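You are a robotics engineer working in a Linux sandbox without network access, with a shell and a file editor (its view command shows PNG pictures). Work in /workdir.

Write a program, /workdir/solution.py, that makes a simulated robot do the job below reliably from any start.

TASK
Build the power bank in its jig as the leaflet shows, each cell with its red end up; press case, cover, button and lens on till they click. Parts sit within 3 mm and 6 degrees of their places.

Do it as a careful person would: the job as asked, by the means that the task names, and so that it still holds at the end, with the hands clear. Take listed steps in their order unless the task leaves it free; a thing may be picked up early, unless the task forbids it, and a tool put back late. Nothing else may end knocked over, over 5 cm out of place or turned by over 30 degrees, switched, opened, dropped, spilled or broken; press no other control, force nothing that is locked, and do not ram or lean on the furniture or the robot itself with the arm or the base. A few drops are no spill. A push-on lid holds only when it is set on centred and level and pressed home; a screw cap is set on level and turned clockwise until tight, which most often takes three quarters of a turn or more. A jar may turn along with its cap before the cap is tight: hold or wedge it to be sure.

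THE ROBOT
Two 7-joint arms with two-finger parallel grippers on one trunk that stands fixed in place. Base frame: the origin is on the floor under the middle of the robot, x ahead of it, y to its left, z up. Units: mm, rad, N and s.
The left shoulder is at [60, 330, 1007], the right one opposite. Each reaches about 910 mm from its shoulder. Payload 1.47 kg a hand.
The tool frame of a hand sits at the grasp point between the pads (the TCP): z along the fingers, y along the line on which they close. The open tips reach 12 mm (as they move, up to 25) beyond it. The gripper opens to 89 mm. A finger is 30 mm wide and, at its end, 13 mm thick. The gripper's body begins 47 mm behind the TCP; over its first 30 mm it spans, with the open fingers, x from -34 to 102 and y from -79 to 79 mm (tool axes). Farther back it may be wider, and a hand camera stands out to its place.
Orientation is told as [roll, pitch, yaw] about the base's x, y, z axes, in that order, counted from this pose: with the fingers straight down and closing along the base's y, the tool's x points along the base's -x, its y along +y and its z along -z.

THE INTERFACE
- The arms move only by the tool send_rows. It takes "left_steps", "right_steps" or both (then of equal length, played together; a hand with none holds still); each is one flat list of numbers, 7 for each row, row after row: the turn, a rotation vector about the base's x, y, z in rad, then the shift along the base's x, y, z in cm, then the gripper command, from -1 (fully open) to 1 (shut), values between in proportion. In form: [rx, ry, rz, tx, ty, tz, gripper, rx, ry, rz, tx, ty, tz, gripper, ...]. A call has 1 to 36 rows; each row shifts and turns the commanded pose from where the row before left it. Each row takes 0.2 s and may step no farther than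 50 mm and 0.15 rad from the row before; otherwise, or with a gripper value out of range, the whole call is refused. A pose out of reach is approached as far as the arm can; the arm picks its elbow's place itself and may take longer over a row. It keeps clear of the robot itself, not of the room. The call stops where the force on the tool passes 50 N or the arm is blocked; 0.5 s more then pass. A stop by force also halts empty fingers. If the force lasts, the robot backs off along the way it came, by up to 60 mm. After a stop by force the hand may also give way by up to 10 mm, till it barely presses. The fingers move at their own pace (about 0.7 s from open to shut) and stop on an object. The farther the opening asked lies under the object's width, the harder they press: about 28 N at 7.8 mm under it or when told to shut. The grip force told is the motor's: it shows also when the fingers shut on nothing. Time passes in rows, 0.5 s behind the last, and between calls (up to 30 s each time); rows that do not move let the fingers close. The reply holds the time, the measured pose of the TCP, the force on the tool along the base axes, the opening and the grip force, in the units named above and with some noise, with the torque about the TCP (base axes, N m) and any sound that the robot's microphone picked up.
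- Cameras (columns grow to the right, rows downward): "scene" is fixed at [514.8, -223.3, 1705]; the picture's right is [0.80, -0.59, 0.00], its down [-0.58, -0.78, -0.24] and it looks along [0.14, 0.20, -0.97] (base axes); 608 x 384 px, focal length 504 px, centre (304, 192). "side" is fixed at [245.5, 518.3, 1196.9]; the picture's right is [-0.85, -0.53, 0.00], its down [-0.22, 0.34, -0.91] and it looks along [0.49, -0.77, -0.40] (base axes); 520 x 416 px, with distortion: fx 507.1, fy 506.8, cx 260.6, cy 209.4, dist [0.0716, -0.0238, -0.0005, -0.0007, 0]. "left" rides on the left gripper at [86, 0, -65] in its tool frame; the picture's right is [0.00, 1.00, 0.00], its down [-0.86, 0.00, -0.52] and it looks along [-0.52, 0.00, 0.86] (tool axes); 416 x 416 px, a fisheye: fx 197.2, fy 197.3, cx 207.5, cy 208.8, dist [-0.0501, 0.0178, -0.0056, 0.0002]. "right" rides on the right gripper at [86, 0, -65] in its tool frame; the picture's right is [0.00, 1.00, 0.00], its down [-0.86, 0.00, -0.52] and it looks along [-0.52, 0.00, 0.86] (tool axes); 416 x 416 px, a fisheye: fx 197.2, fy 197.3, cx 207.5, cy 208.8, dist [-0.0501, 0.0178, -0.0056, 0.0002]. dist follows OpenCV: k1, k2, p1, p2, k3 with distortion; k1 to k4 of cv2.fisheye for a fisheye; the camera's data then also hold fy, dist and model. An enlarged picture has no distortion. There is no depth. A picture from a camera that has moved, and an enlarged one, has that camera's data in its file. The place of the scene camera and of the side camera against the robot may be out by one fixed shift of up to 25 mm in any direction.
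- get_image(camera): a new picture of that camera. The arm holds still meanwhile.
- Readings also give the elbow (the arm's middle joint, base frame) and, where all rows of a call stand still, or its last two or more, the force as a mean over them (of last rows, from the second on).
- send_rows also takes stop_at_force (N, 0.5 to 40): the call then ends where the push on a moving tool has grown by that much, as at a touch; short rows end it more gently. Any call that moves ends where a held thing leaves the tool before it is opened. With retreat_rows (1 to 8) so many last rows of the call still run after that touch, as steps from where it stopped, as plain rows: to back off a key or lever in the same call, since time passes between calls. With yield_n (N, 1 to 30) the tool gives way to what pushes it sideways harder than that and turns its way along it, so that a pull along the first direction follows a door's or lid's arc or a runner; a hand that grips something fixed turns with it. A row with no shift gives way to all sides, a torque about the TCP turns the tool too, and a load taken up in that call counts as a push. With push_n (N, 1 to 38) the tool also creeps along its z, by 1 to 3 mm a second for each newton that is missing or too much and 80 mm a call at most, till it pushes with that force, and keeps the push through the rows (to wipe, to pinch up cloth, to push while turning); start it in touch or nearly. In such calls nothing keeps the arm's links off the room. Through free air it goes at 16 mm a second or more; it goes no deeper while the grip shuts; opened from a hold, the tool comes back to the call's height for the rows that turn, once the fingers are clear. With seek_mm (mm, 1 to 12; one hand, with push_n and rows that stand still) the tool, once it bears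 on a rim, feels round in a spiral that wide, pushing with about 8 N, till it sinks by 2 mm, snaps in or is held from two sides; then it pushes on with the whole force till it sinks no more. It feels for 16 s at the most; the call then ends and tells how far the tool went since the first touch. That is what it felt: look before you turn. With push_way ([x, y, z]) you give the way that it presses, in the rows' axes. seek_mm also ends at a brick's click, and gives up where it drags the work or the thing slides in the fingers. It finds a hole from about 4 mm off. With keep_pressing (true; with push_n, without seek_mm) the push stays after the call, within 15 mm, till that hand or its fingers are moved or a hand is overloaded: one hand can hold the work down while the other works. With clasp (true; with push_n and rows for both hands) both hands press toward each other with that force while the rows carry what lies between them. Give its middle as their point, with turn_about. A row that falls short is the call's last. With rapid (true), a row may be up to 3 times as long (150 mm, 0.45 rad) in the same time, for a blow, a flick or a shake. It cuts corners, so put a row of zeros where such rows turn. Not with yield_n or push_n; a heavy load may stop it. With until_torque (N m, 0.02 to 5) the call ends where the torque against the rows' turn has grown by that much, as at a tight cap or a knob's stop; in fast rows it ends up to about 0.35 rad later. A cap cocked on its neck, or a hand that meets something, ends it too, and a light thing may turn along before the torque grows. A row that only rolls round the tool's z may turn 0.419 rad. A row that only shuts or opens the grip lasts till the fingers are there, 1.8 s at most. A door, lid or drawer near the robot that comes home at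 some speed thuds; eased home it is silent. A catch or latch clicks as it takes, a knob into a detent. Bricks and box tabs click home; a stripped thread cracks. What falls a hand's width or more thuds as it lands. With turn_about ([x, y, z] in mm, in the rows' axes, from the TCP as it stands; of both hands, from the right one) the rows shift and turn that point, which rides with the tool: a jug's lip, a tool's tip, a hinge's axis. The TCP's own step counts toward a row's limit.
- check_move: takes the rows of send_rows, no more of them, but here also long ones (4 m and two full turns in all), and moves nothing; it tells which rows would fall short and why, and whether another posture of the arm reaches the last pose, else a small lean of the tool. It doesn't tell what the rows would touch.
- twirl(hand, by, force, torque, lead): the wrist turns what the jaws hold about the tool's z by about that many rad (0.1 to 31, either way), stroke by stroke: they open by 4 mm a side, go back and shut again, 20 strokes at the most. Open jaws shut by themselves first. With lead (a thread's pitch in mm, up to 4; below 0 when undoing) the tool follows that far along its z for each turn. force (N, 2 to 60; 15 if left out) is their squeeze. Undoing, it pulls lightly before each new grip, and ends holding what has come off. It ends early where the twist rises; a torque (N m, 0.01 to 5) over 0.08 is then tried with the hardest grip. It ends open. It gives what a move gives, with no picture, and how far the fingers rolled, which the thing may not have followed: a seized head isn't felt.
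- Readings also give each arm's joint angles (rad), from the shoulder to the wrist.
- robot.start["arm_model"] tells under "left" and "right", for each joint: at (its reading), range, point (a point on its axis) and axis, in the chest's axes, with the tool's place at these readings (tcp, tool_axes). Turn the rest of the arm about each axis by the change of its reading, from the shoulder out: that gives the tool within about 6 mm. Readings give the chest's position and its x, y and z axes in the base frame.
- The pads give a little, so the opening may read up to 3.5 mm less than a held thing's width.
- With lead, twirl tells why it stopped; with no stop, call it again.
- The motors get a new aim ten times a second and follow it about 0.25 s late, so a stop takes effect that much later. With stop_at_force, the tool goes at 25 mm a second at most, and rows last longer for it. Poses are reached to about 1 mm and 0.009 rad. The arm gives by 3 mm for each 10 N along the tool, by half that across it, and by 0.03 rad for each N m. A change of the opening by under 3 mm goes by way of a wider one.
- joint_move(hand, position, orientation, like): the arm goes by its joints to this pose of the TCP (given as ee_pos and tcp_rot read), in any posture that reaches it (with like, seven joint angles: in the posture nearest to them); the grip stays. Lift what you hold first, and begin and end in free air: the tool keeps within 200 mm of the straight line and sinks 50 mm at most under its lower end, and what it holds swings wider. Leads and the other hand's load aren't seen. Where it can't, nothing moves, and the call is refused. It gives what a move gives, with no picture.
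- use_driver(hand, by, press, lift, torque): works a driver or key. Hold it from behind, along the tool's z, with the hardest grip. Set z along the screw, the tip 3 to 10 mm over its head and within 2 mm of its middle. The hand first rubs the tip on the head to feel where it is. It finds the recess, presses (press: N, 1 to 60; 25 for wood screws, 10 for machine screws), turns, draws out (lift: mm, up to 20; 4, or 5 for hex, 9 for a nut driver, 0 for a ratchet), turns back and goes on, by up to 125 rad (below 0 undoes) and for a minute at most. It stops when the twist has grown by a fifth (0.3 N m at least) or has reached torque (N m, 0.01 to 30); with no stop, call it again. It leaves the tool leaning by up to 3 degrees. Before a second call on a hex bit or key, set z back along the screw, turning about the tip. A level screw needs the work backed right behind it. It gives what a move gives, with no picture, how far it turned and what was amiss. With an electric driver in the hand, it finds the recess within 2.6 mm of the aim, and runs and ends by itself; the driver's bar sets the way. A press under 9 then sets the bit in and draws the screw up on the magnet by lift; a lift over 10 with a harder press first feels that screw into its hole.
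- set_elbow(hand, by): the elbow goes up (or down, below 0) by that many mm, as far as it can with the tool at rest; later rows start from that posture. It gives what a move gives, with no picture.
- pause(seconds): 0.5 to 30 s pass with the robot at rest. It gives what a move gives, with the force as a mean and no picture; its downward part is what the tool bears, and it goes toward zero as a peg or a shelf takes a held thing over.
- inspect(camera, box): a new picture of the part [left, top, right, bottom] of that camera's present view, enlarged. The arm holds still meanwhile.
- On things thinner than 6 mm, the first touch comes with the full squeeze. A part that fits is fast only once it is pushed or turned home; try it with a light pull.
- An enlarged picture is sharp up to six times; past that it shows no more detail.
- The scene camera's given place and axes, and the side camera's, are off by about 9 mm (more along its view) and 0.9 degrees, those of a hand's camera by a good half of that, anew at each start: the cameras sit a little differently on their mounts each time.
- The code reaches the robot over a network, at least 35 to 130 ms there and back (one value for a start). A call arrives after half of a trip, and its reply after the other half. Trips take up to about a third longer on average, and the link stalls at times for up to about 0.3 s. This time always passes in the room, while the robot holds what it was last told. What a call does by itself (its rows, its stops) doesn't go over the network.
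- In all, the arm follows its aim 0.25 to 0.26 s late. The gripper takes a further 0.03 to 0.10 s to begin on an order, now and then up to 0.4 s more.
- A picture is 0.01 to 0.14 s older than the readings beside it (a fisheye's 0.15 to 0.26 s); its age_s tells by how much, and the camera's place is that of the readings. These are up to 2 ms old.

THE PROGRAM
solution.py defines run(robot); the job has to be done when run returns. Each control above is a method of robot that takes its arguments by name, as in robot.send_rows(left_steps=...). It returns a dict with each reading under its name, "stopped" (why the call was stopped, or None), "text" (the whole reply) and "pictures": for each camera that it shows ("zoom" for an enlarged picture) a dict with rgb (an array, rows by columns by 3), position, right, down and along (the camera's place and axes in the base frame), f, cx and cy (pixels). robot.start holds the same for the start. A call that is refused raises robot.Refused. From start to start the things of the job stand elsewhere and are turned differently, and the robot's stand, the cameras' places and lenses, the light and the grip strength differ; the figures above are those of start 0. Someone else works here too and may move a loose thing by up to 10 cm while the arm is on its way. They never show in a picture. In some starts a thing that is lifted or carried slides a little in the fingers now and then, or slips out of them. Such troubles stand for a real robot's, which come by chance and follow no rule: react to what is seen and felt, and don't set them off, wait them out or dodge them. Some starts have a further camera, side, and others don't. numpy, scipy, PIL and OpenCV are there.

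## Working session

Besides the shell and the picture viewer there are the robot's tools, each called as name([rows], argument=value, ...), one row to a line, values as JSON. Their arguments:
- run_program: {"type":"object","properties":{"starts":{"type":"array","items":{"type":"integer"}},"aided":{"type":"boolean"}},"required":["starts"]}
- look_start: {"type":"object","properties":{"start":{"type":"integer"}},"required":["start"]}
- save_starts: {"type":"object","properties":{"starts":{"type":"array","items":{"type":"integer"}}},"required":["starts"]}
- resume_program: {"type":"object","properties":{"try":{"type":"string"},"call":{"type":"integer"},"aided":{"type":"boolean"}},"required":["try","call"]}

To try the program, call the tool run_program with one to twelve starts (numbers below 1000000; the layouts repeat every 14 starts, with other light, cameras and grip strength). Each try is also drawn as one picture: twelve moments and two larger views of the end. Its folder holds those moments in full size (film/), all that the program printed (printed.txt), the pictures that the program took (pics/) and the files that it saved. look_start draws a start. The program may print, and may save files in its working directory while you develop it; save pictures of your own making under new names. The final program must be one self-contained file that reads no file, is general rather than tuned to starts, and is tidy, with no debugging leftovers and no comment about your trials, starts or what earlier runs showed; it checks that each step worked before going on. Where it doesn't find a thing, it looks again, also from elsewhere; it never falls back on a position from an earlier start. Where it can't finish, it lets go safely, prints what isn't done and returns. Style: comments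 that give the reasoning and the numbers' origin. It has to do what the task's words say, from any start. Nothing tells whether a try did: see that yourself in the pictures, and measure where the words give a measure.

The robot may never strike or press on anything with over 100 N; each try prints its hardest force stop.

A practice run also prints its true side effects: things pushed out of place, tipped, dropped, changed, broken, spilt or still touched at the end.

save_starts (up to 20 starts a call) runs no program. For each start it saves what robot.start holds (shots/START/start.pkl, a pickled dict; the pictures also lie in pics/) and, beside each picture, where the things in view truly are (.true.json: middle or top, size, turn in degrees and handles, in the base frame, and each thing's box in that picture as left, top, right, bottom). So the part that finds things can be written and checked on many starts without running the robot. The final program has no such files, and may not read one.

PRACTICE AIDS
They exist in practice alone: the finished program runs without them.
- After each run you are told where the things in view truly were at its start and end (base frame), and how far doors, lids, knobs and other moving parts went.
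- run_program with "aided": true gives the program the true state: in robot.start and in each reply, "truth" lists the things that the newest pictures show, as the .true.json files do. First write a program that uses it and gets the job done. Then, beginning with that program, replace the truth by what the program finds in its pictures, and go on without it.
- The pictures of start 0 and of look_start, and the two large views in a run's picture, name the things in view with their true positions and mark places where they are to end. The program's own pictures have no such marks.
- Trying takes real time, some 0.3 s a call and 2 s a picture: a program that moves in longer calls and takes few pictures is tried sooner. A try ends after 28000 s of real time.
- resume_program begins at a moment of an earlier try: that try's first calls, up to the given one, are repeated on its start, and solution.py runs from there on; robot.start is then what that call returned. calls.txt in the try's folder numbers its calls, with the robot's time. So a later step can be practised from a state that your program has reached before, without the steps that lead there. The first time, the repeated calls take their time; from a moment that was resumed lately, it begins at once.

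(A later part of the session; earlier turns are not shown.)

```bash
cd /workdir; cat src/40_bench.py
```

```text
# --------------------------------------------------------------------------------------- bench

class Thing:
    """A part of some `kind`, and where it was last seen. One that is `astray` has left its first place, and
    may lie at any height and slant; `shape` is then how it looks from above."""

    def __init__(self, shape, T):
        self.kind = self.shape = shape
        self.pose, self.first, self.astray, self.bad_grips, self.pushes = T, T[:3, 3], False, [], 0

    @property
    def place(self):
        return self.pose[:3, 3]

    @property
    def looks(self):
        return [self.kind, FALLEN[self.kind]] if self.kind in FALLEN else [self.kind]

    @property
    def rolled(self):
        """Whether it is a plate with one long edge more than 6 degrees under the other."""
        return self.kind in PLATES and abs(self.pose[2, 1]) > 0.1

    @property
    def block(self):
        """What it hides from a camera, its own top aside."""
        half = self.shape.size[:2] / 2
        return self.pose, np.r_[-half, -100], np.r_[half, -3]

    def points(self, margin=0.0):
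        half = self.shape.size[:2] / 2 + margin
        return carry(self.pose, corners((*-half, -min(self.shape.height, 12)), (*half, self.shape.rise)))

    def lie(self, T, mat):
        """Takes a measured pose. Its height is the least sure, and no part is in the mat."""
        self.pose = T
        self.pose = shift(z=max(0.0, mat - self.points()[:, 2].min())) @ T

    def distance(self, points):
        """How far the points are from it. The hand comes from above, so it reaches down to the mat."""
        local = carry(inverse(self.pose), points)
        return np.maximum(self.shape.body.distance(local[:, :2]), local[:, 2] - self.shape.rise)


def leeway(shape, astray=False):
    """How a part may lie, for `fit`. On the mat only the plates may be askew, and a cell is 3.5 mm lower
    there than in its rack."""
    if shape.round:
        return 6, 6, 3 if astray or shape is CELL else 0.5, 0.1, 0.1, 0.1
    return (6, 6, 5, 15, 8, 10) if astray or shape in PLATES else (6, 6, 0.3, 0.2, 0.2, 10)


def around(centre, half, height=0.0):
    return np.asarray(centre) + corners((-half, -half, -height), (half, half, 0))


class Bench:
    """Finds the parts and keeps track of them."""

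    def __init__(self, robot):
        self.robot, self.sounds = robot, []
        self.right, self.left = self.arms = [Arm(robot, side, self.sounds) for side in ('right', 'left')]
        self.mat = 740.0     # a usual bench height, only till the cameras have measured it
        self.middle = None   # of the mat
        self.things = []     # what lies on the mat, or is in the way there
        self.built = []      # the parts in their places
        self.vacant = []     # flat places on the mat from which parts were taken
        self.active = None

    # -- getting about

    def use(self, arm):
        """Only one arm is over the bench at a time."""
        if self.active not in (None, arm):
            self.park(self.active)
        self.active = arm
        if arm.wound_up():
            # Such a move may sink by 50 mm, and is done well above everything.
            arm.move(shift(z=70) @ self.over(arm, arm.aim))
            azimuth = arm.azimuth(self.middle)
            place = np.r_[arm.shoulder[:2] + 520 * unit(self.middle[:2] - arm.shoulder[:2]), self.mat + 210]
            arm.unwind(tool_pose(place, azimuth + np.clip(arm.heading() - azimuth, -100, 100)))

    def park(self, arm):
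        place = np.r_[arm.shoulder[:2] + (340, 90 * arm.sign), self.mat + 230]
        self.travel(arm, tool_pose(place, arm.azimuth(place) + np.clip(wrap(arm.heading()), -100, 100)))

    def over(self, arm, T, load=()):
        """The pose raised till the hand and its load pass over everything. A load goes no higher than that;
        the empty hand stays above the 104 mm of the finished power bank, whatever has been found so far."""
        hand = np.vstack([corners(*box) for box in hand_boxes(arm.grip)] + list(load))
        tops = [thing.points()[:, 2].max() for thing in self.things + self.built]
        height = max(tops + [self.mat + (0 if load else 104)]) + 10
        return shift(z=max(0.0, height - carry(T, hand)[:, 2].min())) @ T

    def travel(self, arm, target, load=(), pace=40.0):
        arm.move(self.over(arm, arm.aim, load), self.over(arm, target, load), target, pace=pace)

    def viewpoint(self, arm, spot, distance, heading=None, lean=None, aside=0.0):
        """A pose in reach whose camera is about `distance` from the spot and looks down on it as squarely
        as can be, with the hand turned as little as can be from `heading`."""
        azimuth = arm.azimuth(spot)
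        heading = arm.heading() if heading is None else heading
        options = []
        for twist in (wrap(heading - azimuth), *range(-120, 121, 20)):
            for tilt in range(0, 50, 5) if lean is None else (lean,):
                # The camera looks 31 degrees toward the fingers, which hide what lies beyond about 35.
                for angle in np.radians((0, 10, 20)):
                    sight = (86 - distance * np.sin(angle), aside, distance * np.cos(angle) - 65)
                    T = tool_pose(spot, azimuth + twist, lean_toward(azimuth, tilt)) @ shift(*-np.array(sight))
                    T = self.over(arm, T)
                    if abs(arm.bearing(T)[0] - arm.azimuth(T[:3, 3])) <= arm.TWIST:
                        slant = np.degrees(np.arccos(unit((T @ arm.mount)[:3, 3] - spot)[2]))
                        cost = slant + 0.6 * tilt - 1.1 * np.degrees(angle) + 0.4 * abs(azimuth + twist - heading)
                        options.append((cost + 20 * max(0.0, arm.stretch(T) - arm.LONGEST + 3), T))
        return min(options, key=lambda option: option[0])[1]

    def blocks(self):
        return [thing.block for thing in self.things + self.built if thing.place[2] > self.mat + 30 and thing.shape is not ROD]

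    def picture(self, arm, points):
        view = arm.picture(points)
        view.blocks += self.blocks()
        return view

    def go_and_see(self, arm, points, distance, heading=None, lean=None, aside=0.0):
        self.use(arm)
        self.travel(arm, self.viewpoint(arm, np.mean(points, axis=0), distance, heading, lean, aside))
        return self.picture(arm, points)

    def all_round(self, arm, points, distance):
        """Pictures from three sides, which together tell heights."""
        azimuth = arm.azimuth(np.mean(points, axis=0))
        way = 1 if arm.heading() < azimuth else -1
        return [self.go_and_see(arm, points, distance, azimuth + way * twist) for twist in (-110, 0, 110)]

    # -- the first look round

    def find_mat(self):
        """The pink mat's middle, from the scene camera; good to some 50 mm."""
        view = View(self.robot.start['pictures']['scene'])
        pink = likeness(tones(cv2.blur(view.rgb, (3, 3))), tones(MAT), 0.08, 0.7) > 0.4
        labels, count = ndimage.label(ndimage.binary_closing(ndimage.binary_opening(pink), iterations=4))
        if not count:
            return np.r_[self.right.shoulder[0] + 600, 0, self.mat]
        pixels = np.argwhere(labels == np.bincount(labels.ravel())[1:].argmax() + 1)[:, ::-1]
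        return np.percentile(view.on_plane(pixels, self.mat), [2, 98], axis=0).mean(0)

    def find_cells(self, middle):
        best = []
        for step in ((0, 0), (0, -90), (0, 90), (-80, 0), (80, 0)):
            centre = middle + (*step, LIES[CELL])
            view = self.go_and_see(self.right, around(centre, 140), 290, self.right.azimuth(centre) + 90)
            found = [T[:3, 3] for score, T in search([view], CELL, shift(*centre), 170, count=8) if score > 0.5]
            best = max(best, found, key=len)
            if len(best) == 8:
                break
        if len(best) < 4:
            raise Failure('the cells were not found')
        return np.array(best)

    def calibrate(self, arm, tops):
        """Calibrates a hand's camera on the cells, seen with the hand turned and leaned in several ways."""
        centre = tops.mean(0)
        azimuth, side = arm.azimuth(centre), -arm.sign
        points = np.vstack([around(top, 25) for top in tops])
        views = [self.go_and_see(arm, points, distance, azimuth + side * twist, lean, aside) for twist, distance, lean, aside in (
            (115, 170, None, 60), (90, 170, 35, -60), (30, 260, None, 0), (0, 160, 20, 70), (0, 160, 20, -70),
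            (-50, 150, None, 0), (-90, 190, 35, 60), (-120, 170, None, -60))]
        return arm.calibrate(views, tops)

    def all(self, kind):
        return [thing for thing in self.things if thing.kind is kind]

    def on_mat(self, shape, place):
        """The plane of the shape's top when it lies at that place."""
        return shift(*place[:2], self.mat + LIES[shape])

    def scan(self, view, shapes, centre, reach):
        """Looks for each of the shapes in one picture and adds what it finds to the things. Parts are
        alike in size, so the best matches get their places first. Gives the shapes not found."""
        found = []
        for shape in dict.fromkeys(shapes):
            for score, T in search([view], shape, self.on_mat(shape, centre), reach, count=12 if shape is CELL else 4):
                exact, quality = fit([view], shape, T, leeway(shape))
                if score > 0.42 and quality > 0.52 and score + 0.4 * quality > 0.72:
                    found.append((score + 0.4 * quality, Thing(shape, exact)))
        missing = list(shapes)
        for _, thing in best_first(found):
            taken = any(other.distance(np.array([[*thing.place[:2], self.mat]])) < 4 for other in self.things)
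            if thing.kind in missing and not taken:
                self.things.append(thing)
                missing.remove(thing.kind)
        return missing

    def overviews(self):
        """Pictures of the whole mat, and then of its quarters from two sides, with the middle and reach of each."""
        quarters = [(self.middle + (x, y, 0), 130, 280, twist) for twist in (0, 100)
                    for x, y in ((-75, -120), (75, -120), (75, 120), (-75, 120))]
        for centre, reach, distance, twist in [(self.middle, 230, 390, 0)] + quarters:
            centre = np.r_[centre[:2], self.mat]
            arm = self.nearer(centre) if reach < 200 else self.right
            yield self.go_and_see(arm, around(centre, reach), distance, arm.azimuth(centre) + twist), centre, reach

    def survey(self, shapes):
        for view, centre, reach in self.overviews():
            shapes = self.scan(view, shapes, centre, reach)
            if not shapes:
                return
        raise Failure('not found: ' + ', '.join(shape.name for shape in shapes))

    def nearer(self, place):
        return min(self.arms, key=lambda arm: norm(place - arm.shoulder))

    def first_look(self):
        self.middle = self.find_mat()
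        self.park(self.left)
        tops = self.calibrate(self.right, self.find_cells(self.middle))
        tops = (tops + self.calibrate(self.left, tops)) / 2
        self.mat = np.median(tops[:, 2]) - LIES[CELL]
        self.things = [Thing(CELL, shift(*top)) for top in tops]
        self.survey([shape for shape in LIES if shape is not CELL] + [CELL] * (8 - len(tops)))
        tops = np.array([cell.place[:2] for cell in self.all(CELL)], np.float32)
        middle, (length, width), yaw = cv2.minAreaRect(tops)
        self.things += [Thing(COLLAR, shift(*top, self.mat + 18)) for top in tops]
        self.things.append(Thing(RACK, level(*middle, self.mat + 4, yaw + 90 * (width > length))))
        self.things.append(Thing(BRACKETS, shift(z=12) @ self.all(JIG)[0].pose))

    # -- close looks

    def matches(self, views, thing, shape, plane, reach, yaws=None):
        """Like `search`, but without the matches that are other known parts."""
        loose = [other for other in self.things if other.kind in GRIPS and other.kind.round == shape.round]
        others = [other for other in loose + [other for other in self.built if other.kind in (shape, BUTTON)] if other is not thing]
        return [(score, T) for score, T in search(views, shape, plane, reach, yaws, 4, thing.astray and not shape.round)
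                if all(gap(T, other.pose) > 40 or norm((T - other.pose)[:2, 3]) > 9 for other in others)]

    def measure(self, thing, views, reach=0.0, least=0.5):
        """Takes the thing's pose from the pictures, if they show it within `reach` of where it was, and
        with at least that share of its edges."""
        shape = thing.shape
        guess = start = thing.pose
        if not thing.astray:
            guess = self.on_mat(shape, thing.place) @ turn('z', yaw_of(thing.pose))
        if reach:
            found = self.matches(views, thing, shape, guess, reach, (0,) if shape.round else np.arange(-15, 16, 7.5))
            if not found or found[0][0] < 0.35:
                return False
            guess = start = found[0][1]
        exact, quality = fit(views, shape, guess, leeway(shape, thing.astray), start=start)
        if quality > least:
            thing.lie(exact, self.mat)
        return quality > least

    def locate(self, thing):
        """Measures a part from above; if it has gone, finds it again. Gives the pictures."""
        if not thing.astray:
            view = self.go_and_see(self.nearer(thing.place), thing.points(14), 170)
            # A spacer that has moved still shows 70 % of its edges one row of holes off.
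            if self.measure(thing, [view], reach=12, least=0.5 if thing.shape.round else 0.76):
                return [view]
        thing.astray, tried = True, []
        self.things.remove(thing)
        try:
            for spot in itertools.chain([thing.place], [top.place for top in self.built[-1:]], self.glimpses(thing)):
                if all(norm((spot - other)[:2]) > 40 for other in tried):
                    tried.append(spot)
                    if views := self.track_down(thing, spot):
                        return views
        finally:
            self.things.append(thing)
        raise Failure(f'the {thing.kind.name} was not found')

    def glimpses(self, thing):
        """Places on the mat where the pictures show something like the part."""
        for view, centre, reach in self.overviews():
            if thing.kind is CELL:
                labels, _ = ndimage.label(ndimage.binary_opening(teal_map(view, self.mat) > 0, iterations=2))
                areas = np.bincount(labels.ravel()) * (gap(view.camera, shift(*centre)) / view.f) ** 2
                for label in np.argsort(-areas)[1:3]:
                    spot = view.on_plane(np.argwhere(labels == label).mean(0)[::-1], self.mat + 25)[0]
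                    if areas[label] > 80 and abs(spot - centre).max() < reach + 30:
                        yield spot
            else:
                found = [match for shape in thing.looks
                         for match in self.matches([view], thing, shape, shift(*centre + (0, 0, shape.height + 5)), reach)]
                yield from (T[:3, 3] for score, T in best_first(found)[:3] if score > 0.25)

    def track_down(self, thing, spot):
        """Seeks the part at any height near the spot, then makes sure of it from close by. Gives those pictures."""
        spot = np.r_[spot[:2], self.mat]
        views = self.all_round(self.nearer(spot), around(spot + (0, 0, 70), 85, 70), 200)
        if not self.examine(thing, views, spot, 60, range(2, 116, 7)):
            return None
        views = self.all_round(self.nearer(thing.place), thing.points(28), 170)
        return views if self.examine(thing, views, thing.place, 26, (-5, 0, 5)) else None

    def examine(self, thing, views, spot, reach, heights):
        """Takes from the pictures the pose of a part within `reach` of the spot, at about one of those heights over it."""
        if thing.kind is CELL:
            score, middle, way = find_cell(views, np.r_[spot[:2], self.mat])
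            print('  rod %.2f' % score, middle - (0, 0, self.mat), way)  # DEV
            if score > 0.35 and way[2] < 0.985:
                middle[2] = max(middle[2], self.mat + 32.5 * abs(way[2]) + 9.15 * norm(way[:2]))  # no part is in the mat
                side = unit(np.cross((0, 0, 1), way))
                thing.shape, thing.pose = ROD, pose(middle, np.c_[way, side, np.cross(way, side)])
                return True
            # Among others of its kind, an upright cell may show nothing but its top.
            spot, heights = np.r_[spot[:2], self.mat], (65, 68.5, 72, 78.6, 84, 92, 100)
        found = [(score, T, shape) for shape in thing.looks for z in heights
                 for score, T in self.matches(views, thing, shape, shift(*spot + (0, 0, z)), reach)[:2]]
        tried, best = [], 0.95
        for score, T, shape in best_first(found):
            if score < (0.35 if shape.round else 0.2) or len(tried) == 4 or best > score + 1:
                break
            if all(other is not shape or norm((T - there)[:2, 3]) > 12 for other, there in tried):
                tried.append((shape, T))
                if not shape.round:
                    score, T = climb(views, shape, score, T)
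                # Only the part itself has its edges where all three pictures want them.
                T, quality = fit(views, shape, T, leeway(shape, True))
                print('  examine', 'front' if shape is thing.kind else 'FALLEN', '%.2f %.2f' % (score, quality), show(T), 'views', [view.id for view in views])  # DEV
                score += quality - 0.1 * (shape is not thing.kind)  # a plain back fits a busy front nearly as well
                if quality > 0.55 and score > best:
                    thing.shape, best = shape, score
                    thing.lie(T, self.mat)
        if best > 0.95 and thing.kind in STEMS:
            thing.shape = thing.looks[int(stem_shows(views, thing.pose, *STEMS[thing.kind]))]
        return best > 0.95

    def review(self):
        """Looks at all the loose parts again."""
        for thing in [thing for thing in self.things if thing.kind in GRIPS and not thing.astray]:
            self.locate(thing)

    def clearance(self, T, grip, things):
        """How near the hand at that pose comes to the things, or its body to the mat, open or shut."""
        hand = np.vstack([hand_points(round(grip.open)), hand_points(round(grip.width))])
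        points = carry(T, hand)
        body = points[hand[:, 2] < -20, 2].min() - self.mat - 8
        points = points[points[:, 2] < self.mat + 115]
        return min([body if body > 1 else -np.inf] + [thing.distance(points).min() for thing in things if len(points)])
```

```bash
cd /workdir; cat src/50_handling.py
```

```text
# ------------------------------------------------------------------------------------ handling

class Seat:
    """Where a part belongs. It first meets its guides `entry` mm over that pose. The finger tips must
    stay above the height `floor`, and clear of the things `beside` it."""

    on_work = True

    def __init__(self, shape, T, entry, floor=0.0, beside=()):
        self.shape, self.pose, self.entry, self.floor, self.beside = shape, T, entry, floor, list(beside)
        self.poses = [T @ turn('z', yaw) for yaw in range(0, 360, max(shape.period, 30))]

    def bears(self, thing):
        """Whether the part lies on the work, in or near its place."""
        return self.on_work and norm(thing.place[:2] - self.pose[:2, 3]) < 15 and thing.place[2] > self.pose[2, 3] - 3

    def release(self, place, grip):
        """How far over its seat the part must be let go, with the tool at `place` when it is seated."""
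        return max(self.floor + 0.8 - lowest(place, grip.width), grip.early)

    def holds(self, thing):
        """Whether the part sits in its place, with some margin to the task's 6 degrees."""
        twist = 0.0 if self.shape.round else wrap(yaw_of(thing.pose) - yaw_of(self.pose), self.shape.period)
        return thing.shape is self.shape and gap(thing.pose, self.pose) < 3 and np.hypot(twist, tilt_of(thing.pose)) < 4


class Rest(Seat):
    """Poses on the mat, in any of which a part may be laid down for a new hold."""

    on_work = False

    def __init__(self, poses, mat):
        self.poses, self.entry, self.floor = poses, 0.0, mat - 0.8


class Hold:
    """A part in a hand, or about to be, on its way from `start` to `goal`. `pose` is the part's in the tool's frame.
    `tight`: the hand may well meet something before it gets at the part."""

    def __init__(self, arm, thing, grip, start, goal, tight):
        self.arm, self.thing, self.grip, self.start, self.goal, self.tight = arm, thing, grip, start, goal, tight
        self.pose = inverse(grip.pose)

    def tool_for(self, T):
        return T @ inverse(self.pose)

    def load(self):
        return [carry(self.pose, self.thing.shape.box)]

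    def firm(self):
        return self.arm.squeeze > 2 and max(self.grip.shut + 1.2, self.grip.width - 3.5) < self.arm.opening < self.grip.width + 3


class Handler(Bench):
    """Picks parts up and sets them down."""

    holding = None

    def clicked(self):
        """A catch snaps as it takes, and pops if it comes off again."""
        return self.sounds[-1] in ('snap', 'click')

    def plan(self, thing, seat, start=None):
        """The easiest hold that is in reach and clear of the other things at both ends. With `start`, as if
        the part lay there."""
        others = [other for other in self.things if other is not thing]
        if start is not None:
            thing = Thing(thing.shape, start)
        at_pick = at_seat = others + self.built
        floor = self.mat - 1
        if seat.on_work:
            at_seat = [other for other in others if other.kind not in (JIG, BRACKETS)] + seat.beside
            if seat.bears(thing):
                at_pick, floor = at_seat, seat.floor - 1
        # The things are taken as plain blocks, larger than they are. For a part that has fallen among
        # them, the fingers may try what seems a little too tight: they feel their way.
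        tightest = -7 if thing.astray else 1
        starts = [thing.pose @ turn('x', roll) for roll in either_way((0, 20, 45, 70, 90) if thing.shape is ROD else (0,))]
        options, picks = GRIPS[thing.shape], []
        if thing.rolled:  # a level hold leaves a finger far under the plate, so it only serves to lay it down
            options = [grip for grip in options if grip.depth > 2 or grip.heading in ALONG]
            options += [] if seat.on_work else level_grips(thing.shape, thing.pose)
        for grip, start in itertools.product(options, starts):
            pick = start @ grip.pose
            if pick[2, 2] < -0.45 and lowest(pick, grip.width) >= floor:
                alike = sum(gap(bad.pose, grip.pose) < 12 and bad.heading == grip.heading for bad in thing.bad_grips)
                picks += [(grip.cost + 0.3 * tilt_of(pick) + 40 * alike + 0.5 * max(0.0, arm.stretch(pick) - 625)
                           + 8 * (arm is not self.active), arm, grip, start, pick) for arm in self.arms]
        best = (np.inf, None)
        for cost, arm, grip, start, pick in sorted(picks, key=lambda option: option[0]):
            if cost > best[0]:
                break
            places = [(goal, goal @ grip.pose) for goal in seat.poses if (goal @ grip.pose)[2, 2] < -0.3]
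            if not (places and arm.reaches(pick) and arm.reaches(shift(z=35) @ pick)):
                continue
            room = self.clearance(pick, grip, at_pick)
            tight = room < 1
            cost += 6 * max(0.0, 6 - room) + 60 * tight + 25 * self.hidden(thing, arm, shift(z=grip.depth + 12) @ pick)
            if room < tightest or cost > best[0]:
                continue
            heading = arm.bearing(pick)[0]
            for goal, place in places:
                total = cost + 0.1 * abs(heading - arm.bearing(place)[0]) + (goal - seat.poses[0])[2, 3]
                if total < best[0] and arm.reaches(place) and arm.reaches(shift(z=seat.entry + 20) @ place):
                    room = self.clearance(shift(z=max(0.0, seat.release(place, grip))) @ place, grip, at_seat)
                    total += 6 * max(0.0, 6 - room)
                    if room > 1 and total < best[0]:
                        best = (total, Hold(arm, thing, grip, start, goal, tight))
        return best[1]

    def hidden(self, thing, arm, T):
        """Whether other things hide much of the part from the hand's camera, with the tool at that pose."""
        return in_sight((T @ arm.mount)[:3, 3], carry(thing.pose, thing.shape.points[::5]), self.blocks()).mean() < 0.6

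    def descend(self, arm, target):
        """Goes to a pose near the mat; among the things, which may have been moved, it feels its way."""
        safe = shift(z=max(0.0, self.mat + 80 - lowest(target, arm.grip))) @ target
        self.travel(arm, safe)
        if gap(safe, target) > 0 and not arm.move(target, pace=5, force=6):
            arm.move(self.over(arm, arm.aim), pace=10)
            self.review()
            raise Miss('something was in the way of the hand')

    def pick(self, hold, views, recheck):
        arm, thing, grip = hold.arm, hold.thing, hold.grip
        self.use(arm)
        arm.grip, thing.pose = grip.open, hold.start
        thing.bad_grips.append(grip)  # till it has proved good
        # The hand comes from above, or into a lying case from the side. With the tool `clear` short of its goal,
        # the tips are level with the part.
        out = thing.pose[:3, :3] @ grip.face[:3, 2] if thing.shape is FLAT_CASE else np.array([0, 0, 1.0])
        clear = grip.depth + thing.shape.rise - grip.at[2] + 25 * np.sin(np.radians(tilt_of(thing.pose))) * thing.astray
        self.descend(arm, shift(*out * (clear + 12)) @ thing.pose @ grip.pose)
        if thing.shape is thing.kind and not self.hidden(thing, arm, arm.tool):
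            close_view = self.picture(arm, thing.points(8))
            if not self.measure(thing, [close_view]) or gap(hold.start, thing.pose) > 3:
                thing.pose = hold.start
                if recheck:
                    thing.bad_grips.pop()
                    raise Miss(f'the {thing.shape.name} is not where it was seen')
            elif views:
                self.measure(thing, views + [close_view])
        target = thing.pose @ grip.pose
        # The tips come down in an arc as they close. Where they must graze the mat, or sit in a slot, they
        # feel for it first; then they rise by a little less than the arc, so that they end in touch.
        arc = (tip_reach(grip.width) - tip_reach(grip.open)) * -(out @ target[:3, 2])
        feel = grip.feel or lowest(target, grip.width) < self.mat + 1.2
        if not arm.settle(shift(*out * (clear + 2)) @ target):
            raise Miss('something was in the way of the hand')
        if not arm.move(shift(z=-arc - 2 if feel else 0) @ target, pace=0.8 if feel else 2, force=2.5 if feel else 3.5):
            if grip.depth - arc - out @ (arm.tool - target)[:3, 3] < (0.7 if grip.depth > 2 else -0.5):
                raise Miss(f'a finger landed before it got round the {thing.shape.name}')
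            arm.move(shift(*out * max(0.0, arc - 0.5)) @ arm.aim)
        arm.set_opening(grip.shut)
        print('  closed', arm.opening, arm.squeeze, arm.force, 'off', (arm.tool - target)[:3, 3])  # DEV
        hold.pose = inverse(arm.tool) @ thing.pose
        if not hold.firm():
            raise Miss(f'the fingers did not get the {thing.shape.name}')
        self.holding, thing.bad_grips = hold, []
        if thing.kind in (GREY, BLACK, CASE):
            self.vacant.append(thing.first[:2])
        arm.move(shift(z=25 if thing.shape is CELL else 12) @ arm.aim, pace=5)

    def look_in_hand(self, hold):
        """Measures how the part sits in the fingers; it may have slid or tipped on the way."""
        arm, shape = hold.arm, hold.thing.shape
        view = self.picture(arm, Thing(shape, arm.tool @ hold.pose).points(12))
        if not hold.firm():
            raise Miss(f'the {shape.name} slipped out of the fingers')
        # For a round part one picture can't tell a slide along the pads from one up or down them, which is
        # the way that its weight and the closing fingers move it. Its x is turned along the pads for that.
        along = turn('z', hold.grip.heading if shape.round else 0)
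        guess = view.tool @ hold.pose @ along
        give = (0.25, 3, 3, 0.1, 0.1, 0.1) if shape.round else (4, 4, 2, 8, 8, 6)
        exact, quality = fit([view], shape, guess, give)
        if quality < 0.7:
            pivot = view.tool @ shift(z=tip_reach(hold.grip.width) - hold.grip.depth / 2)
            for sink, tip in itertools.product((0, 3, 6, -3), (0,) if shape.round else (0, -7, 7, -14, 14)):
                moved = shift(z=-sink) @ pivot @ turn('y', tip) @ inverse(pivot) @ guess
                T, share = fit([view], shape, moved, give)
                if share > quality + 0.1:
                    exact, quality = T, share
        d = six_of(inverse(guess) @ exact); print('  in hand q %.2f' % quality, d[:3], np.degrees(d[3:]), arm.opening, arm.squeeze)  # DEV
        if quality > 0.4:
            hold.pose = inverse(view.tool) @ exact @ inverse(along)

    def set_down(self, hold, seat):
        """Lowers the part into its guides as far as the fingers can go. If it meets an edge, it is lifted,
        looked at and tried again, a little to one side after the first times. Tells whether it went in."""
        arm, edge = hold.arm, seat.entry
        snaps = seat.shape in PRESSES
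        self.travel(arm, shift(z=edge + 16) @ hold.tool_for(hold.goal), hold.load(), pace=30)
        for aside in [(0, 0)] * 2 + [(0.9, 0), (-0.9, 0), (0, 0.9), (0, -0.9), *itertools.product((1.2, -1.2), repeat=2)]:
            self.look_in_hand(hold)
            place = hold.tool_for(shift(*aside) @ hold.goal)
            release = seat.release(place, hold.grip)
            free = arm.settle(shift(z=max(edge + 2, release)) @ place)
            # The first 4 mm decide, and go slowly so that a touch is a light one. The catches take some 5 N.
            for height, pace, force in ((edge - 4, 1, 7 if snaps else 3.5), (release, 2 if edge < 30 else 4, 7)):
                height = max(height, release)
                if free and (arm.aim - place)[2, 3] > height + 0.5 and not (snaps and self.clicked()):
                    free = arm.move(shift(z=height) @ place, pace=pace, force=force)
            height = (arm.tool - place)[2, 3]
            print('  set', aside, 'release %.1f' % release, 'at', (arm.tool - place)[:3, 3], arm.force, free)  # DEV
            if free and norm(arm.force) < 2.5 or height < max(release + 1.5, min(2.6, seat.entry - 1)) or snaps and self.clicked():
                return True
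            edge = max(height, min(seat.entry, 10))
            arm.move(shift(z=edge + 6) @ place, pace=5)
        return False

    def let_go(self):
        """Opens the fingers and takes them off the part."""
        hold, self.holding = self.holding, None
        arm, thing = hold.arm, hold.thing
        thing.pose, thing.astray = arm.tool @ hold.pose, True
        arm.set_opening(hold.grip.open)
        arm.move(shift(z=hold.grip.depth + 12) @ arm.aim, pace=5)

    def lay_down(self, hold, T):
        """Lowers the part at that pose till it bears on something, and lets go."""
        self.travel(hold.arm, shift(z=18) @ hold.tool_for(T), hold.load(), pace=30)
        if not hold.firm():
            raise Miss(f'the {hold.thing.shape.name} slipped out of the fingers')
        hold.arm.move(shift(z=-10) @ hold.tool_for(T), pace=1.5, force=2.5)
        self.let_go()

    def rests(self, thing, attitudes=(np.eye(4),)):
        """Poses for the part on the mat, at the places from which the spacers and the case were taken, or else at its own."""
        others = [other for other in self.things + self.built if other is not thing]
        places = {tuple(place) for place in self.vacant or [thing.first[:2]]}
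        poses = []
        for attitude in attitudes:
            box, drops = carry(attitude, thing.shape.box), (0,)
            if attitude[2, 2] < -0.1:  # it topples on by some 70 % of its length, and the hand's camera needs room under it
                box = np.vstack([box, box + 0.7 * thing.shape.size[0] * attitude[:3, 2] * (1, 1, 0)])
                drops = range(0, 61, 15)
            low, high = box.min(0), box.max(0)
            footprint = np.pad(grid(*(high - low)[:2] / 2 + 3, 4).reshape(-1, 2), ((0, 0), (0, 1)))
            for place, yaw in itertools.product(places, range(0, 360, 30)):
                T = level(*place, self.mat, yaw)
                if all(other.distance(carry(T, footprint)).min() > 0 for other in others):
                    poses += [T @ shift(*-(low + high)[:2] / 2, drop - low[2]) @ attitude for drop in drops]
        return poses

    def press(self, thing, forces):
        """Presses the part down with each of the forces in turn, till it clicks."""
        arm, heard = self.right, len(self.sounds)
        self.use(arm)
        grip = min(PRESSES[thing.shape], key=lambda grip: abs(arm.bearing(thing.pose @ grip.pose)[0] - arm.azimuth(thing.place)))
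        target, arm.grip = level(*thing.place, yaw_of(thing.pose)) @ grip.pose, grip.open
        self.travel(arm, shift(z=grip.depth + 18) @ target)
        arm.settle(shift(z=grip.depth + 5) @ target)
        if grip.width:
            if not arm.move(target, pace=2, force=3.5):
                raise Miss(f'a finger landed on the {thing.shape.name}')
            arm.set_opening(grip.shut)
        for force in forces:
            if len(self.sounds) == heard:  # the arm gives by 3 mm for each 10 N
                arm.move(shift(z=-13) @ target, pace=1, force=force)
                print('  press', force, (arm.tool - target)[:3, 3], arm.force)  # DEV
        arm.set_opening(grip.open)
        arm.move(shift(z=grip.depth + 15) @ target, pace=5)

    def flatten(self, thing):
        """Pushes a plate that lies askew, with an edge on the mat, back up onto its 7 mm ribs, if a finger gets at it."""
        tilt, half = np.radians(tilt_of(thing.pose)), thing.shape.size[:2] / 2
        slope = thing.pose[2, :2]
        axis = int(abs(slope[1]) > abs(slope[0]))
        frame = level(*thing.place[:2], self.mat, yaw_of(thing.pose)) @ turn('z', 90 * axis + (0 if slope[axis] > 0 else 180))
        # The rib's edge is 7 / sin(tilt) from the plate's; the plate's middle is to end 10 mm past it.
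        stroke = np.clip(7 / np.sin(tilt) - half[axis] + 10, 10, 30)
        others = [other for other in self.things + self.built if other is not thing]
        options = []
        for grip, arm in itertools.product(grips(ACROSS + ALONG, 0, 1.6, 0, room=0), self.arms):
            tips = carry(grip.pose, hand_points(0))
            start = frame @ shift(-half[axis] * np.cos(tilt) - tips[tips[:, 2] < 3, 0].max() - 3, 0, 1.6) @ grip.pose
            end = shift(*frame[:3, 0] * (stroke + 3)) @ start
            if arm.reaches(start) and arm.reaches(end) and arm.reaches(shift(z=35) @ start):
                room = min(self.clearance(T, grip, others) for T in (start, end))
                if room > 1:  # the flat of a finger pushes straighter than its edge
                    options.append((grip.cost - 15 * abs(grip.pose[0, 1]) + 6 * max(0.0, 6 - room), arm, start, end))
        if not options:
            return False
        _, arm, start, end = min(options, key=lambda option: option[0])
        self.use(arm)
        arm.grip = 0.0
        self.descend(arm, shift(z=4) @ start)
        arm.move(shift(z=-3) @ start, pace=0.8, force=2.5)
        print('  flatten: touch', (arm.tool - start)[:3, 3], arm.force, 'stroke', stroke)  # DEV
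        arm.move(shift(*(end - start)[:3, 3]) @ arm.aim, pace=2.5, force=8)
        print('  flatten: end', (arm.tool - end)[:3, 3], arm.force)  # DEV
        thing.pose, thing.pushes = shift(*frame[:3, 0] * stroke) @ thing.pose, thing.pushes + 1
        arm.move(shift(*frame[:3, 0] * -3) @ arm.aim, shift(*frame[:2, 0] * -3, 20) @ arm.aim, pace=5)
        return True
```

```bash
cd /workdir; cat src/60_job.py; cat harness.py; cat drop2.py
```

```text
# ----------------------------------------------------------------------------------------- job

class Builder(Handler):
    """Takes the leaflet's steps in their order."""

    holes = ()  # the cells' places, once the spacer is in

    def install(self, seat):
        """Puts a part in its place, and gives its pose as seen there afterwards."""
        thing = min(self.all(seat.shape), key=lambda thing: norm(thing.place - self.right.shoulder))
        self.sounds.append(seat.shape.name)  # what was heard before was another part's
        mark(self, seat)  # DEV
        missed = stranded = False
        for _ in range(14):
            try:
                if stranded:
                    self.recover(seat)
                    stranded = False
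                seen_at = thing.pose
                # The cells were measured for the calibration.
                views = self.locate(thing) if thing.shape is not CELL or thing.astray or missed else []
                if thing.astray and thing.shape is CELL and thing.place[2] > self.mat + 75 and self.in_spacer(thing):
                    return self.done(thing)
                # If a part that a close look missed is seen in the same place again, it was the look that failed.
                there = seat.holds(thing) or self.bring(thing, seat, views, not missed or gap(seen_at, thing.pose) > 2)
                if there and self.pressed_home(thing, seat):
                    return self.done(thing)
            except Miss as miss:
                print(f'{miss}; trying again')
                missed = stranded = True
        raise Failure(f'the {seat.shape.name} could not be put in')

    def done(self, thing):
        self.things.remove(thing)
        self.built.append(thing)
        return level(*thing.place, yaw_of(thing.pose))

    def in_spacer(self, cell):
        """Whether the cell stands in any of the spacer's holes; they are all alike."""
        return any(gap(cell.pose, hole) < 3 for hole in self.holes)

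    def bring(self, thing, seat, views, recheck):
        """Takes the part to its seat and tells whether it sits there. If it doesn't lie right for that,
        it is only laid better."""
        goal = seat
        if thing.shape in RIGHTING:
            goal = Rest(self.rests(thing, RIGHTING[thing.shape]), self.mat)
        hold = self.plan(thing, goal)
        askew = thing.kind in PLATES and norm(thing.place - thing.first) < 25 and tilt_of(thing.pose) > 3
        if askew and (not hold or hold.grip.depth < 2) and thing.pushes < 2 and self.flatten(thing):
            return False
        if not hold or hold.tight or len(thing.bad_grips) > 2:  # any hold will do to take it to a free place first
            stage = Rest([T for T in self.rests(thing) if self.plan(thing, goal, T)], self.mat)
            if detour := self.plan(thing, stage):
                hold, goal = detour, stage
        if not hold:
            raise Failure(f'no hand gets at the {thing.kind.name}')
        print('  plan', type(goal).__name__, hold.arm.side, 'cost', hold.grip.cost, 'w', hold.grip.width, 'depth', hold.grip.depth, 'pitch', hold.grip.pitch, 'at', hold.grip.at, 'tilt %.0f' % tilt_of(hold.start @ hold.grip.pose), show(hold.start), '->', show(hold.goal))  # DEV
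        self.pick(hold, views, recheck)
        if goal is not seat:
            self.lay_down(hold, hold.goal)
            return False
        if not self.set_down(hold, seat):
            raise Miss(f'the {thing.kind.name} would not go into its place')
        self.let_go()
        return self.sits(thing, seat)

    def put_back(self, hold):
        """Sets a part down where it came from or, if it had fallen there, at a free place."""
        arm, thing = hold.arm, hold.thing
        hold.goal = hold.start
        if thing.shape is CELL and self.set_down(hold, Seat(CELL, hold.start, 14)):  # into its holder
            return self.let_go()
        free = [T for T in (self.rests(thing) if thing.astray else ()) if arm.reaches(hold.tool_for(T)) and self.clearance(
            hold.tool_for(T), hold.grip, [other for other in self.things + self.built if other is not thing]) > 1]
        return self.lay_down(hold, min(free, key=lambda T: abs(wrap(yaw_of(T) - yaw_of(hold.start))), default=hold.start))

    def recover(self, seat=None):
        """Empties the hand and takes it up."""
        arm, hold = self.active, self.holding
        try:
            if hold and hold.firm():
                self.put_back(hold)
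        except Miss:
            if hold.firm():  # then it goes straight down on whatever is there
                arm.move(shift(z=self.mat - arm.aim[2, 3]) @ arm.aim, pace=4, force=3.5)
        if self.holding:  # it is sought first on the work, if the hand has got that far, or else where it was
            self.holding, hold.thing.astray = None, True
            if seat and norm((arm.tool - seat.pose)[:2, 3]) < 70:
                hold.thing.pose = seat.pose
        arm.set_opening(min(WIDE_OPEN, max(arm.grip, arm.opening + 5)))
        arm.move(self.over(arm, arm.aim), pace=15)

    def pressed_home(self, thing, seat):
        """Whether a part with catches has clicked; it is pressed if need be."""
        if thing.shape not in PRESSES or self.clicked():
            return True
        self.press(thing, (7, 13, 22))
        return self.sits(thing, seat) and self.clicked()

    def sits(self, thing, seat):
        """Looks whether the part is in its place."""
        arm, shape, left_at = self.active, thing.shape, thing.pose
        thing.pose = goal = min(seat.poses, key=lambda T: abs(wrap(yaw_of(T) - yaw_of(left_at))))
        close = shape is CELL and gap(arm.tool, goal) < 60  # from over a cell's place the camera sees it well
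        view = self.picture(arm, thing.points(14)) if close else self.go_and_see(arm, thing.points(12), 150)
        found = self.measure(thing, [view], reach=4 if shape.round else 0)
        off = six_of(inverse(goal) @ thing.pose); print('  check', found, off[:3], np.degrees(off[3:]), 'z over mat %.1f' % (thing.place[2] - self.mat))  # DEV
        if not (found and seat.holds(thing)):
            thing.pose = goal
            return False
        # At its known height the picture tells its place more exactly.
        rest = level(*thing.place[:2], goal[2, 3], yaw_of(thing.pose))
        thing.pose = fit([view], shape, rest, (3, 3, 0.2, 0.3, 0.3, 0.1 if shape.round else 4))[0]
        print('   at', show(thing.pose), (thing.pose - goal)[:3, 3])  # DEV
        return True

    def fill(self, spacer):
        """Stands the cells in the spacer. Gives the middle and direction of their red ends."""
        self.holes = [spacer @ shift(*at, 43.2) for at in CELL_PLACES]
        while free := [hole for hole in self.holes if all(gap(hole, thing.pose) > 5 for thing in self.built)]:
            self.install(Seat(CELL, free[0], 22, self.mat + 79))
        views = self.all_round(self.active, np.vstack([around(T[:3, 3], 16) for T in self.holes]), 150)
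        cells = [min(self.built, key=lambda thing: gap(hole, thing.pose)) for hole in self.holes]
        for cell, hole in zip(cells, self.holes):
            if not self.measure(cell, views, reach=4) or gap(cell.pose, hole) > 3.5:
                raise Failure('a cell does not stand in its place')
        tops = np.array([cell.place for cell in cells])
        along = np.array(CELL_PLACES)[:, 0] @ tops
        return level(*tops.mean(0), np.degrees(np.arctan2(along[1], along[0])))

    def upright(self, T, height):
        """The level pose at that height over the mat. The leaflet is drawn from the robot's side, with the
        ports to the left: a part's x points to the right."""
        return level(*T[:2, 3], self.mat + height, wrap(yaw_of(T) + 90, 180) - 90)

    def steps(self):
        """Each part is set by the one under it, as seen in its place. The heights come from the parts' sizes."""
        jig, rim = self.all(JIG)[0], self.mat + 19.6  # of the tray, which lies in the jig already
        self.locate(jig)
        self.install(Seat(BLUE, self.upright(jig.pose, 13.2), 8.2, rim))
        grey = self.upright(self.install(Seat(GREY, self.upright(jig.pose, 35.4), 6.4, rim)), 35.4)
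        pins = self.upright(self.install(Seat(BLACK, self.upright(self.fill(grey), 79.4), 10.2)), 79.4)
        for shape, height in ((RED, 1.8), (YELLOW, 3.6), (BOARD, 5.4)):
            self.install(Seat(shape, pins @ shift(z=height), 10.8 - height, pins[2, 3]))
        case = self.install(Seat(CASE, pins @ shift(z=14.8), 59.5))  # the black spacer is its tightest fit
        cover = self.upright(self.install(Seat(COVER, self.upright(case, 96.6), 4)), 96.6)
        for shape, at in ((BUTTON, BUTTON_PLACE), (LENS, LENS_PLACE)):  # each has a 3 mm stem under its head
            top = level(*carry(cover, (*at, LIES[shape] - 3)))
            self.install(Seat(shape, top, 3, cover[2, 3] - 1.6, [thing for thing in self.built if thing.kind is BUTTON]))
        if 'pop' in self.sounds:  # there is no telling whose catch that was
            for thing in self.built[-3:]:
                self.press(thing, (20,))

    def withdraw(self):
        """Sets down what the hand holds, and takes it clear of the work."""
        if self.active:
            self.recover()
            self.park(self.active)


def run(robot):
    robot = Spy(robot)  # DEV
    builder = Builder(robot)
    try:
        builder.first_look()
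        builder.steps()
        print('The power bank is built.')
    except (Failure, robot.Refused) as trouble:
        traceback.print_exc()  # DEV
        done = [thing.shape for thing in builder.built]
        left = [shape.name for shape in GRIPS if shape in LIES and done.count(shape) < (8 if shape is CELL else 1)]
        print(f'Stopped: {trouble}. Not done: {", ".join(left)}.')
    try:
        builder.withdraw()
    except (Failure, robot.Refused) as trouble:
        print(f'The hand could not be taken clear: {trouble}.')

# ======================= DEV HARNESS =======================
import pickle, time, os, traceback
np.set_printoptions(precision=2, suppress=True, linewidth=170)
LOG = []
import builtins
def print(*a, **k):
    if 'file' in k: return builtins.print(*a, **k)
    with open('log.txt', 'a') as f: builtins.print(*a, file=f)
    if str(a[0]).startswith(('The ', 'Stopped', 'the ', 'a ', 'some')): builtins.print(*a)
def show(T):
    e = Rotation.from_matrix((T @ turn('y', 0.01))[:3, :3]).as_euler('xyz', degrees=True); return '%.2f %.2f %.2f|r%.1f p%.1f y%.1f' % (*T[:3, 3], *e)
TAG = ['']
NCALL = [0]
_picture = Bench.picture
def _pic(self, arm, points):
    v = _picture(self, arm, points)
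    v.id = len(LOG)
    LOG.append(dict(id=v.id, tag=TAG[0], side=arm.side, rgb=v.rgb.astype(np.uint8), camera=v.camera, f=v.f, centre=v.centre, tool=v.tool,
                    opening=arm.opening, gains=v.gains, time=arm.reply['time'], call=NCALL[0], blocks=v.blocks))
    with open('views_%03d.pkl' % (v.id // 50), 'ab') as f: pickle.dump(LOG[-1], f)
    LOG[-1] = None
    return v
Bench.picture = _pic
class Spy:
    def __init__(s, r): s.r = r; s.start = r.start; s.Refused = r.Refused
    def __getattr__(s, k):
        f = getattr(s.r, k)
        def g(**kw):
            NCALL[0] += 1
            r = f(**kw)
            n = ' / '.join(l for l in note(r).split(' / ') if 'as much as was asked' not in l)
            if k != 'inspect' and n.strip(): print('   [call %d t=%s %s]' % (NCALL[0], r.get('time'), k), n[:300], {kk: r[kk] for kk in r if not kk.startswith(('left', 'right', 'chest', 'time', 'text', 'stopped', 'pictures', 'truth'))})
            return r
        return g
_move = Arm.move
def note(r): return ' / '.join(l for l in r['text'].split('\n') if not l.startswith(('left_', 'right_', 'chest', 'time')) and 'joints allow' not in l)
def _mv(self, *t, **kw):
    try: return _move(self, *t, **kw)
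    finally:
        e = self.tool[:3, 3] - t[-1][:3, 3]
        with open('moves.txt', 'a') as f:
            print(NCALL[0], self.reply['time'], self.side, 'to', t[-1][:3, 3], 'err', e, 'rot %.2f' % np.degrees(norm(six_of(inverse(t[-1]) @ self.tool)[3:])), 'w', self.opening, 'F', self.force, 'str %.0f' % self.stretch(t[-1]), 'q', self.reply[self.side + '_joint angles'], kw, (self.reply['stopped'] or '')[:70], file=f)
Arm.move = _mv
def truth(robot, name):
    return [t for t in robot.start.get('truth', []) if t['name'] == name]
import base64, zlib
SHAPES = {k: v for k, v in globals().items() if isinstance(v, Shape)}
SHAPES.update({'BACK_' + k: BACKS[v] for k, v in list(SHAPES.items()) if v in BACKS})
class _P(pickle.Pickler):
    def persistent_id(s, o):
        if isinstance(o, Shape): return [k for k, v in SHAPES.items() if v is o][0]
        if isinstance(o, Spy): return 'ROBOT'
        if isinstance(o, type) and o.__name__ in globals() and globals()[o.__name__] is o and o.__module__ == Arm.__module__: return 'C:' + o.__name__
def save(b, name):
    for a in b.arms: a.reply = {k: v for k, v in a.reply.items() if k not in ('pictures', 'arm_model', 'truth')}
    with open('state_%s.pkl' % name, 'wb') as f: _P(f).dump(b)
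    print('### state', name, 'after call', NCALL[0], 't', max(a.reply['time'] for a in b.arms))
def restore(robot, blob):
    import io
    spy = Spy(robot)
    class U(pickle.Unpickler):
        def persistent_load(s, k): return spy if k == 'ROBOT' else globals()[k[2:]] if k.startswith('C:') else SHAPES[k]
    return U(io.BytesIO(base64.b64decode(blob))).load()
_fit = fit
def fit(views, shape, guess, leeway, **kw):
    T, q = _fit(views, shape, guess, leeway, **kw)
    if not (shape is CELL and tuple(leeway[:3]) == (3, 3, 0.2)):
        with open('fits.pkl', 'ab') as f: pickle.dump(dict(views=[v.id for v in views], shape=[k for k, v in SHAPES.items() if v is shape][0], guess=guess, leeway=leeway, kw=kw, T=T, q=q), f)
    return T, q
def mark(b, seat):
    TAG[0] = seat.shape.name; n = len(b.built)
    b.seat = seat
    for a in b.arms: a.reply = {k: v for k, v in a.reply.items() if k not in ('pictures', 'arm_model', 'truth')}
    with open('state_%02d.pkl' % n, 'wb') as f: _P(f).dump(b)
    print('== %d %s  call %d t %.0f view %d' % (n, seat.shape.name, NCALL[0], max(a.reply['time'] for a in b.arms), len(LOG)))
DROPS = {}
_send = Arm.send
def _snd(self, poses, **options):
    b = BUILDER[0] if BUILDER else None
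    n = len(b.built) if b else -1
    if b and b.holding and n in DROPS and len(poses) > 6 and not options and gap(poses[0], poses[-1]) > 40:
        k = max(1, int(DROPS.pop(n) * (len(poses) - 2)))
        shut = float(np.clip(1 - 2 * self.grip / WIDE_OPEN, -1, 1)); wide = float(np.clip(1 - 2 * (b.holding.grip.width + 5) / WIDE_OPEN, -1, 1))
        poses = (poses + [poses[-1]] * 5)[:min(k + 6, 37)]
        rows = []
        for i, (p, q) in enumerate(zip(poses, poses[1:])):
            rows += [*Rotation.from_matrix(q[:3, :3] @ p[:3, :3].T).as_rotvec(), *(q - p)[:3, 3] / 10, wide if k <= i < k + 3 else shut]
        self.read(self.robot.send_rows(**{self.side + '_steps': [float(v) for v in rows]}))
        self.reply['stopped'] = 'INJECTED DROP of %s at row %d, %s' % (b.holding.thing.kind.name, k, poses[k][:3, 3].round())
        return
    _send(self, poses, **options)
Arm.send = _snd
BUILDER = []
_steps = Builder.steps
def _st(self):
    BUILDER.append(self)
    rng = np.random.default_rng(int(abs(self.things[0].place[0]) * 1000))
    plans = globals().get('DROP_P', [{}])
    for n, p in plans[rng.integers(len(plans))].items():
        if rng.random() < p: DROPS[n] = rng.random()
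    print('drops', DROPS)
    _steps(self)
Builder.steps = _st
DROP_P = [{2: .4, 3: .3, 4: .3, 5: .3, 6: .4, 7: .4, 8: .4, 9: .4}, {0: .7, 1: .5, 5: .4, 8: .4, 10: .7, 11: .5}, {7: .4, 12: .6, 13: .7, 14: .5, 15: .6}, {9: .4, 14: .3, 15: .5, 16: .8, 17: .8}]
```

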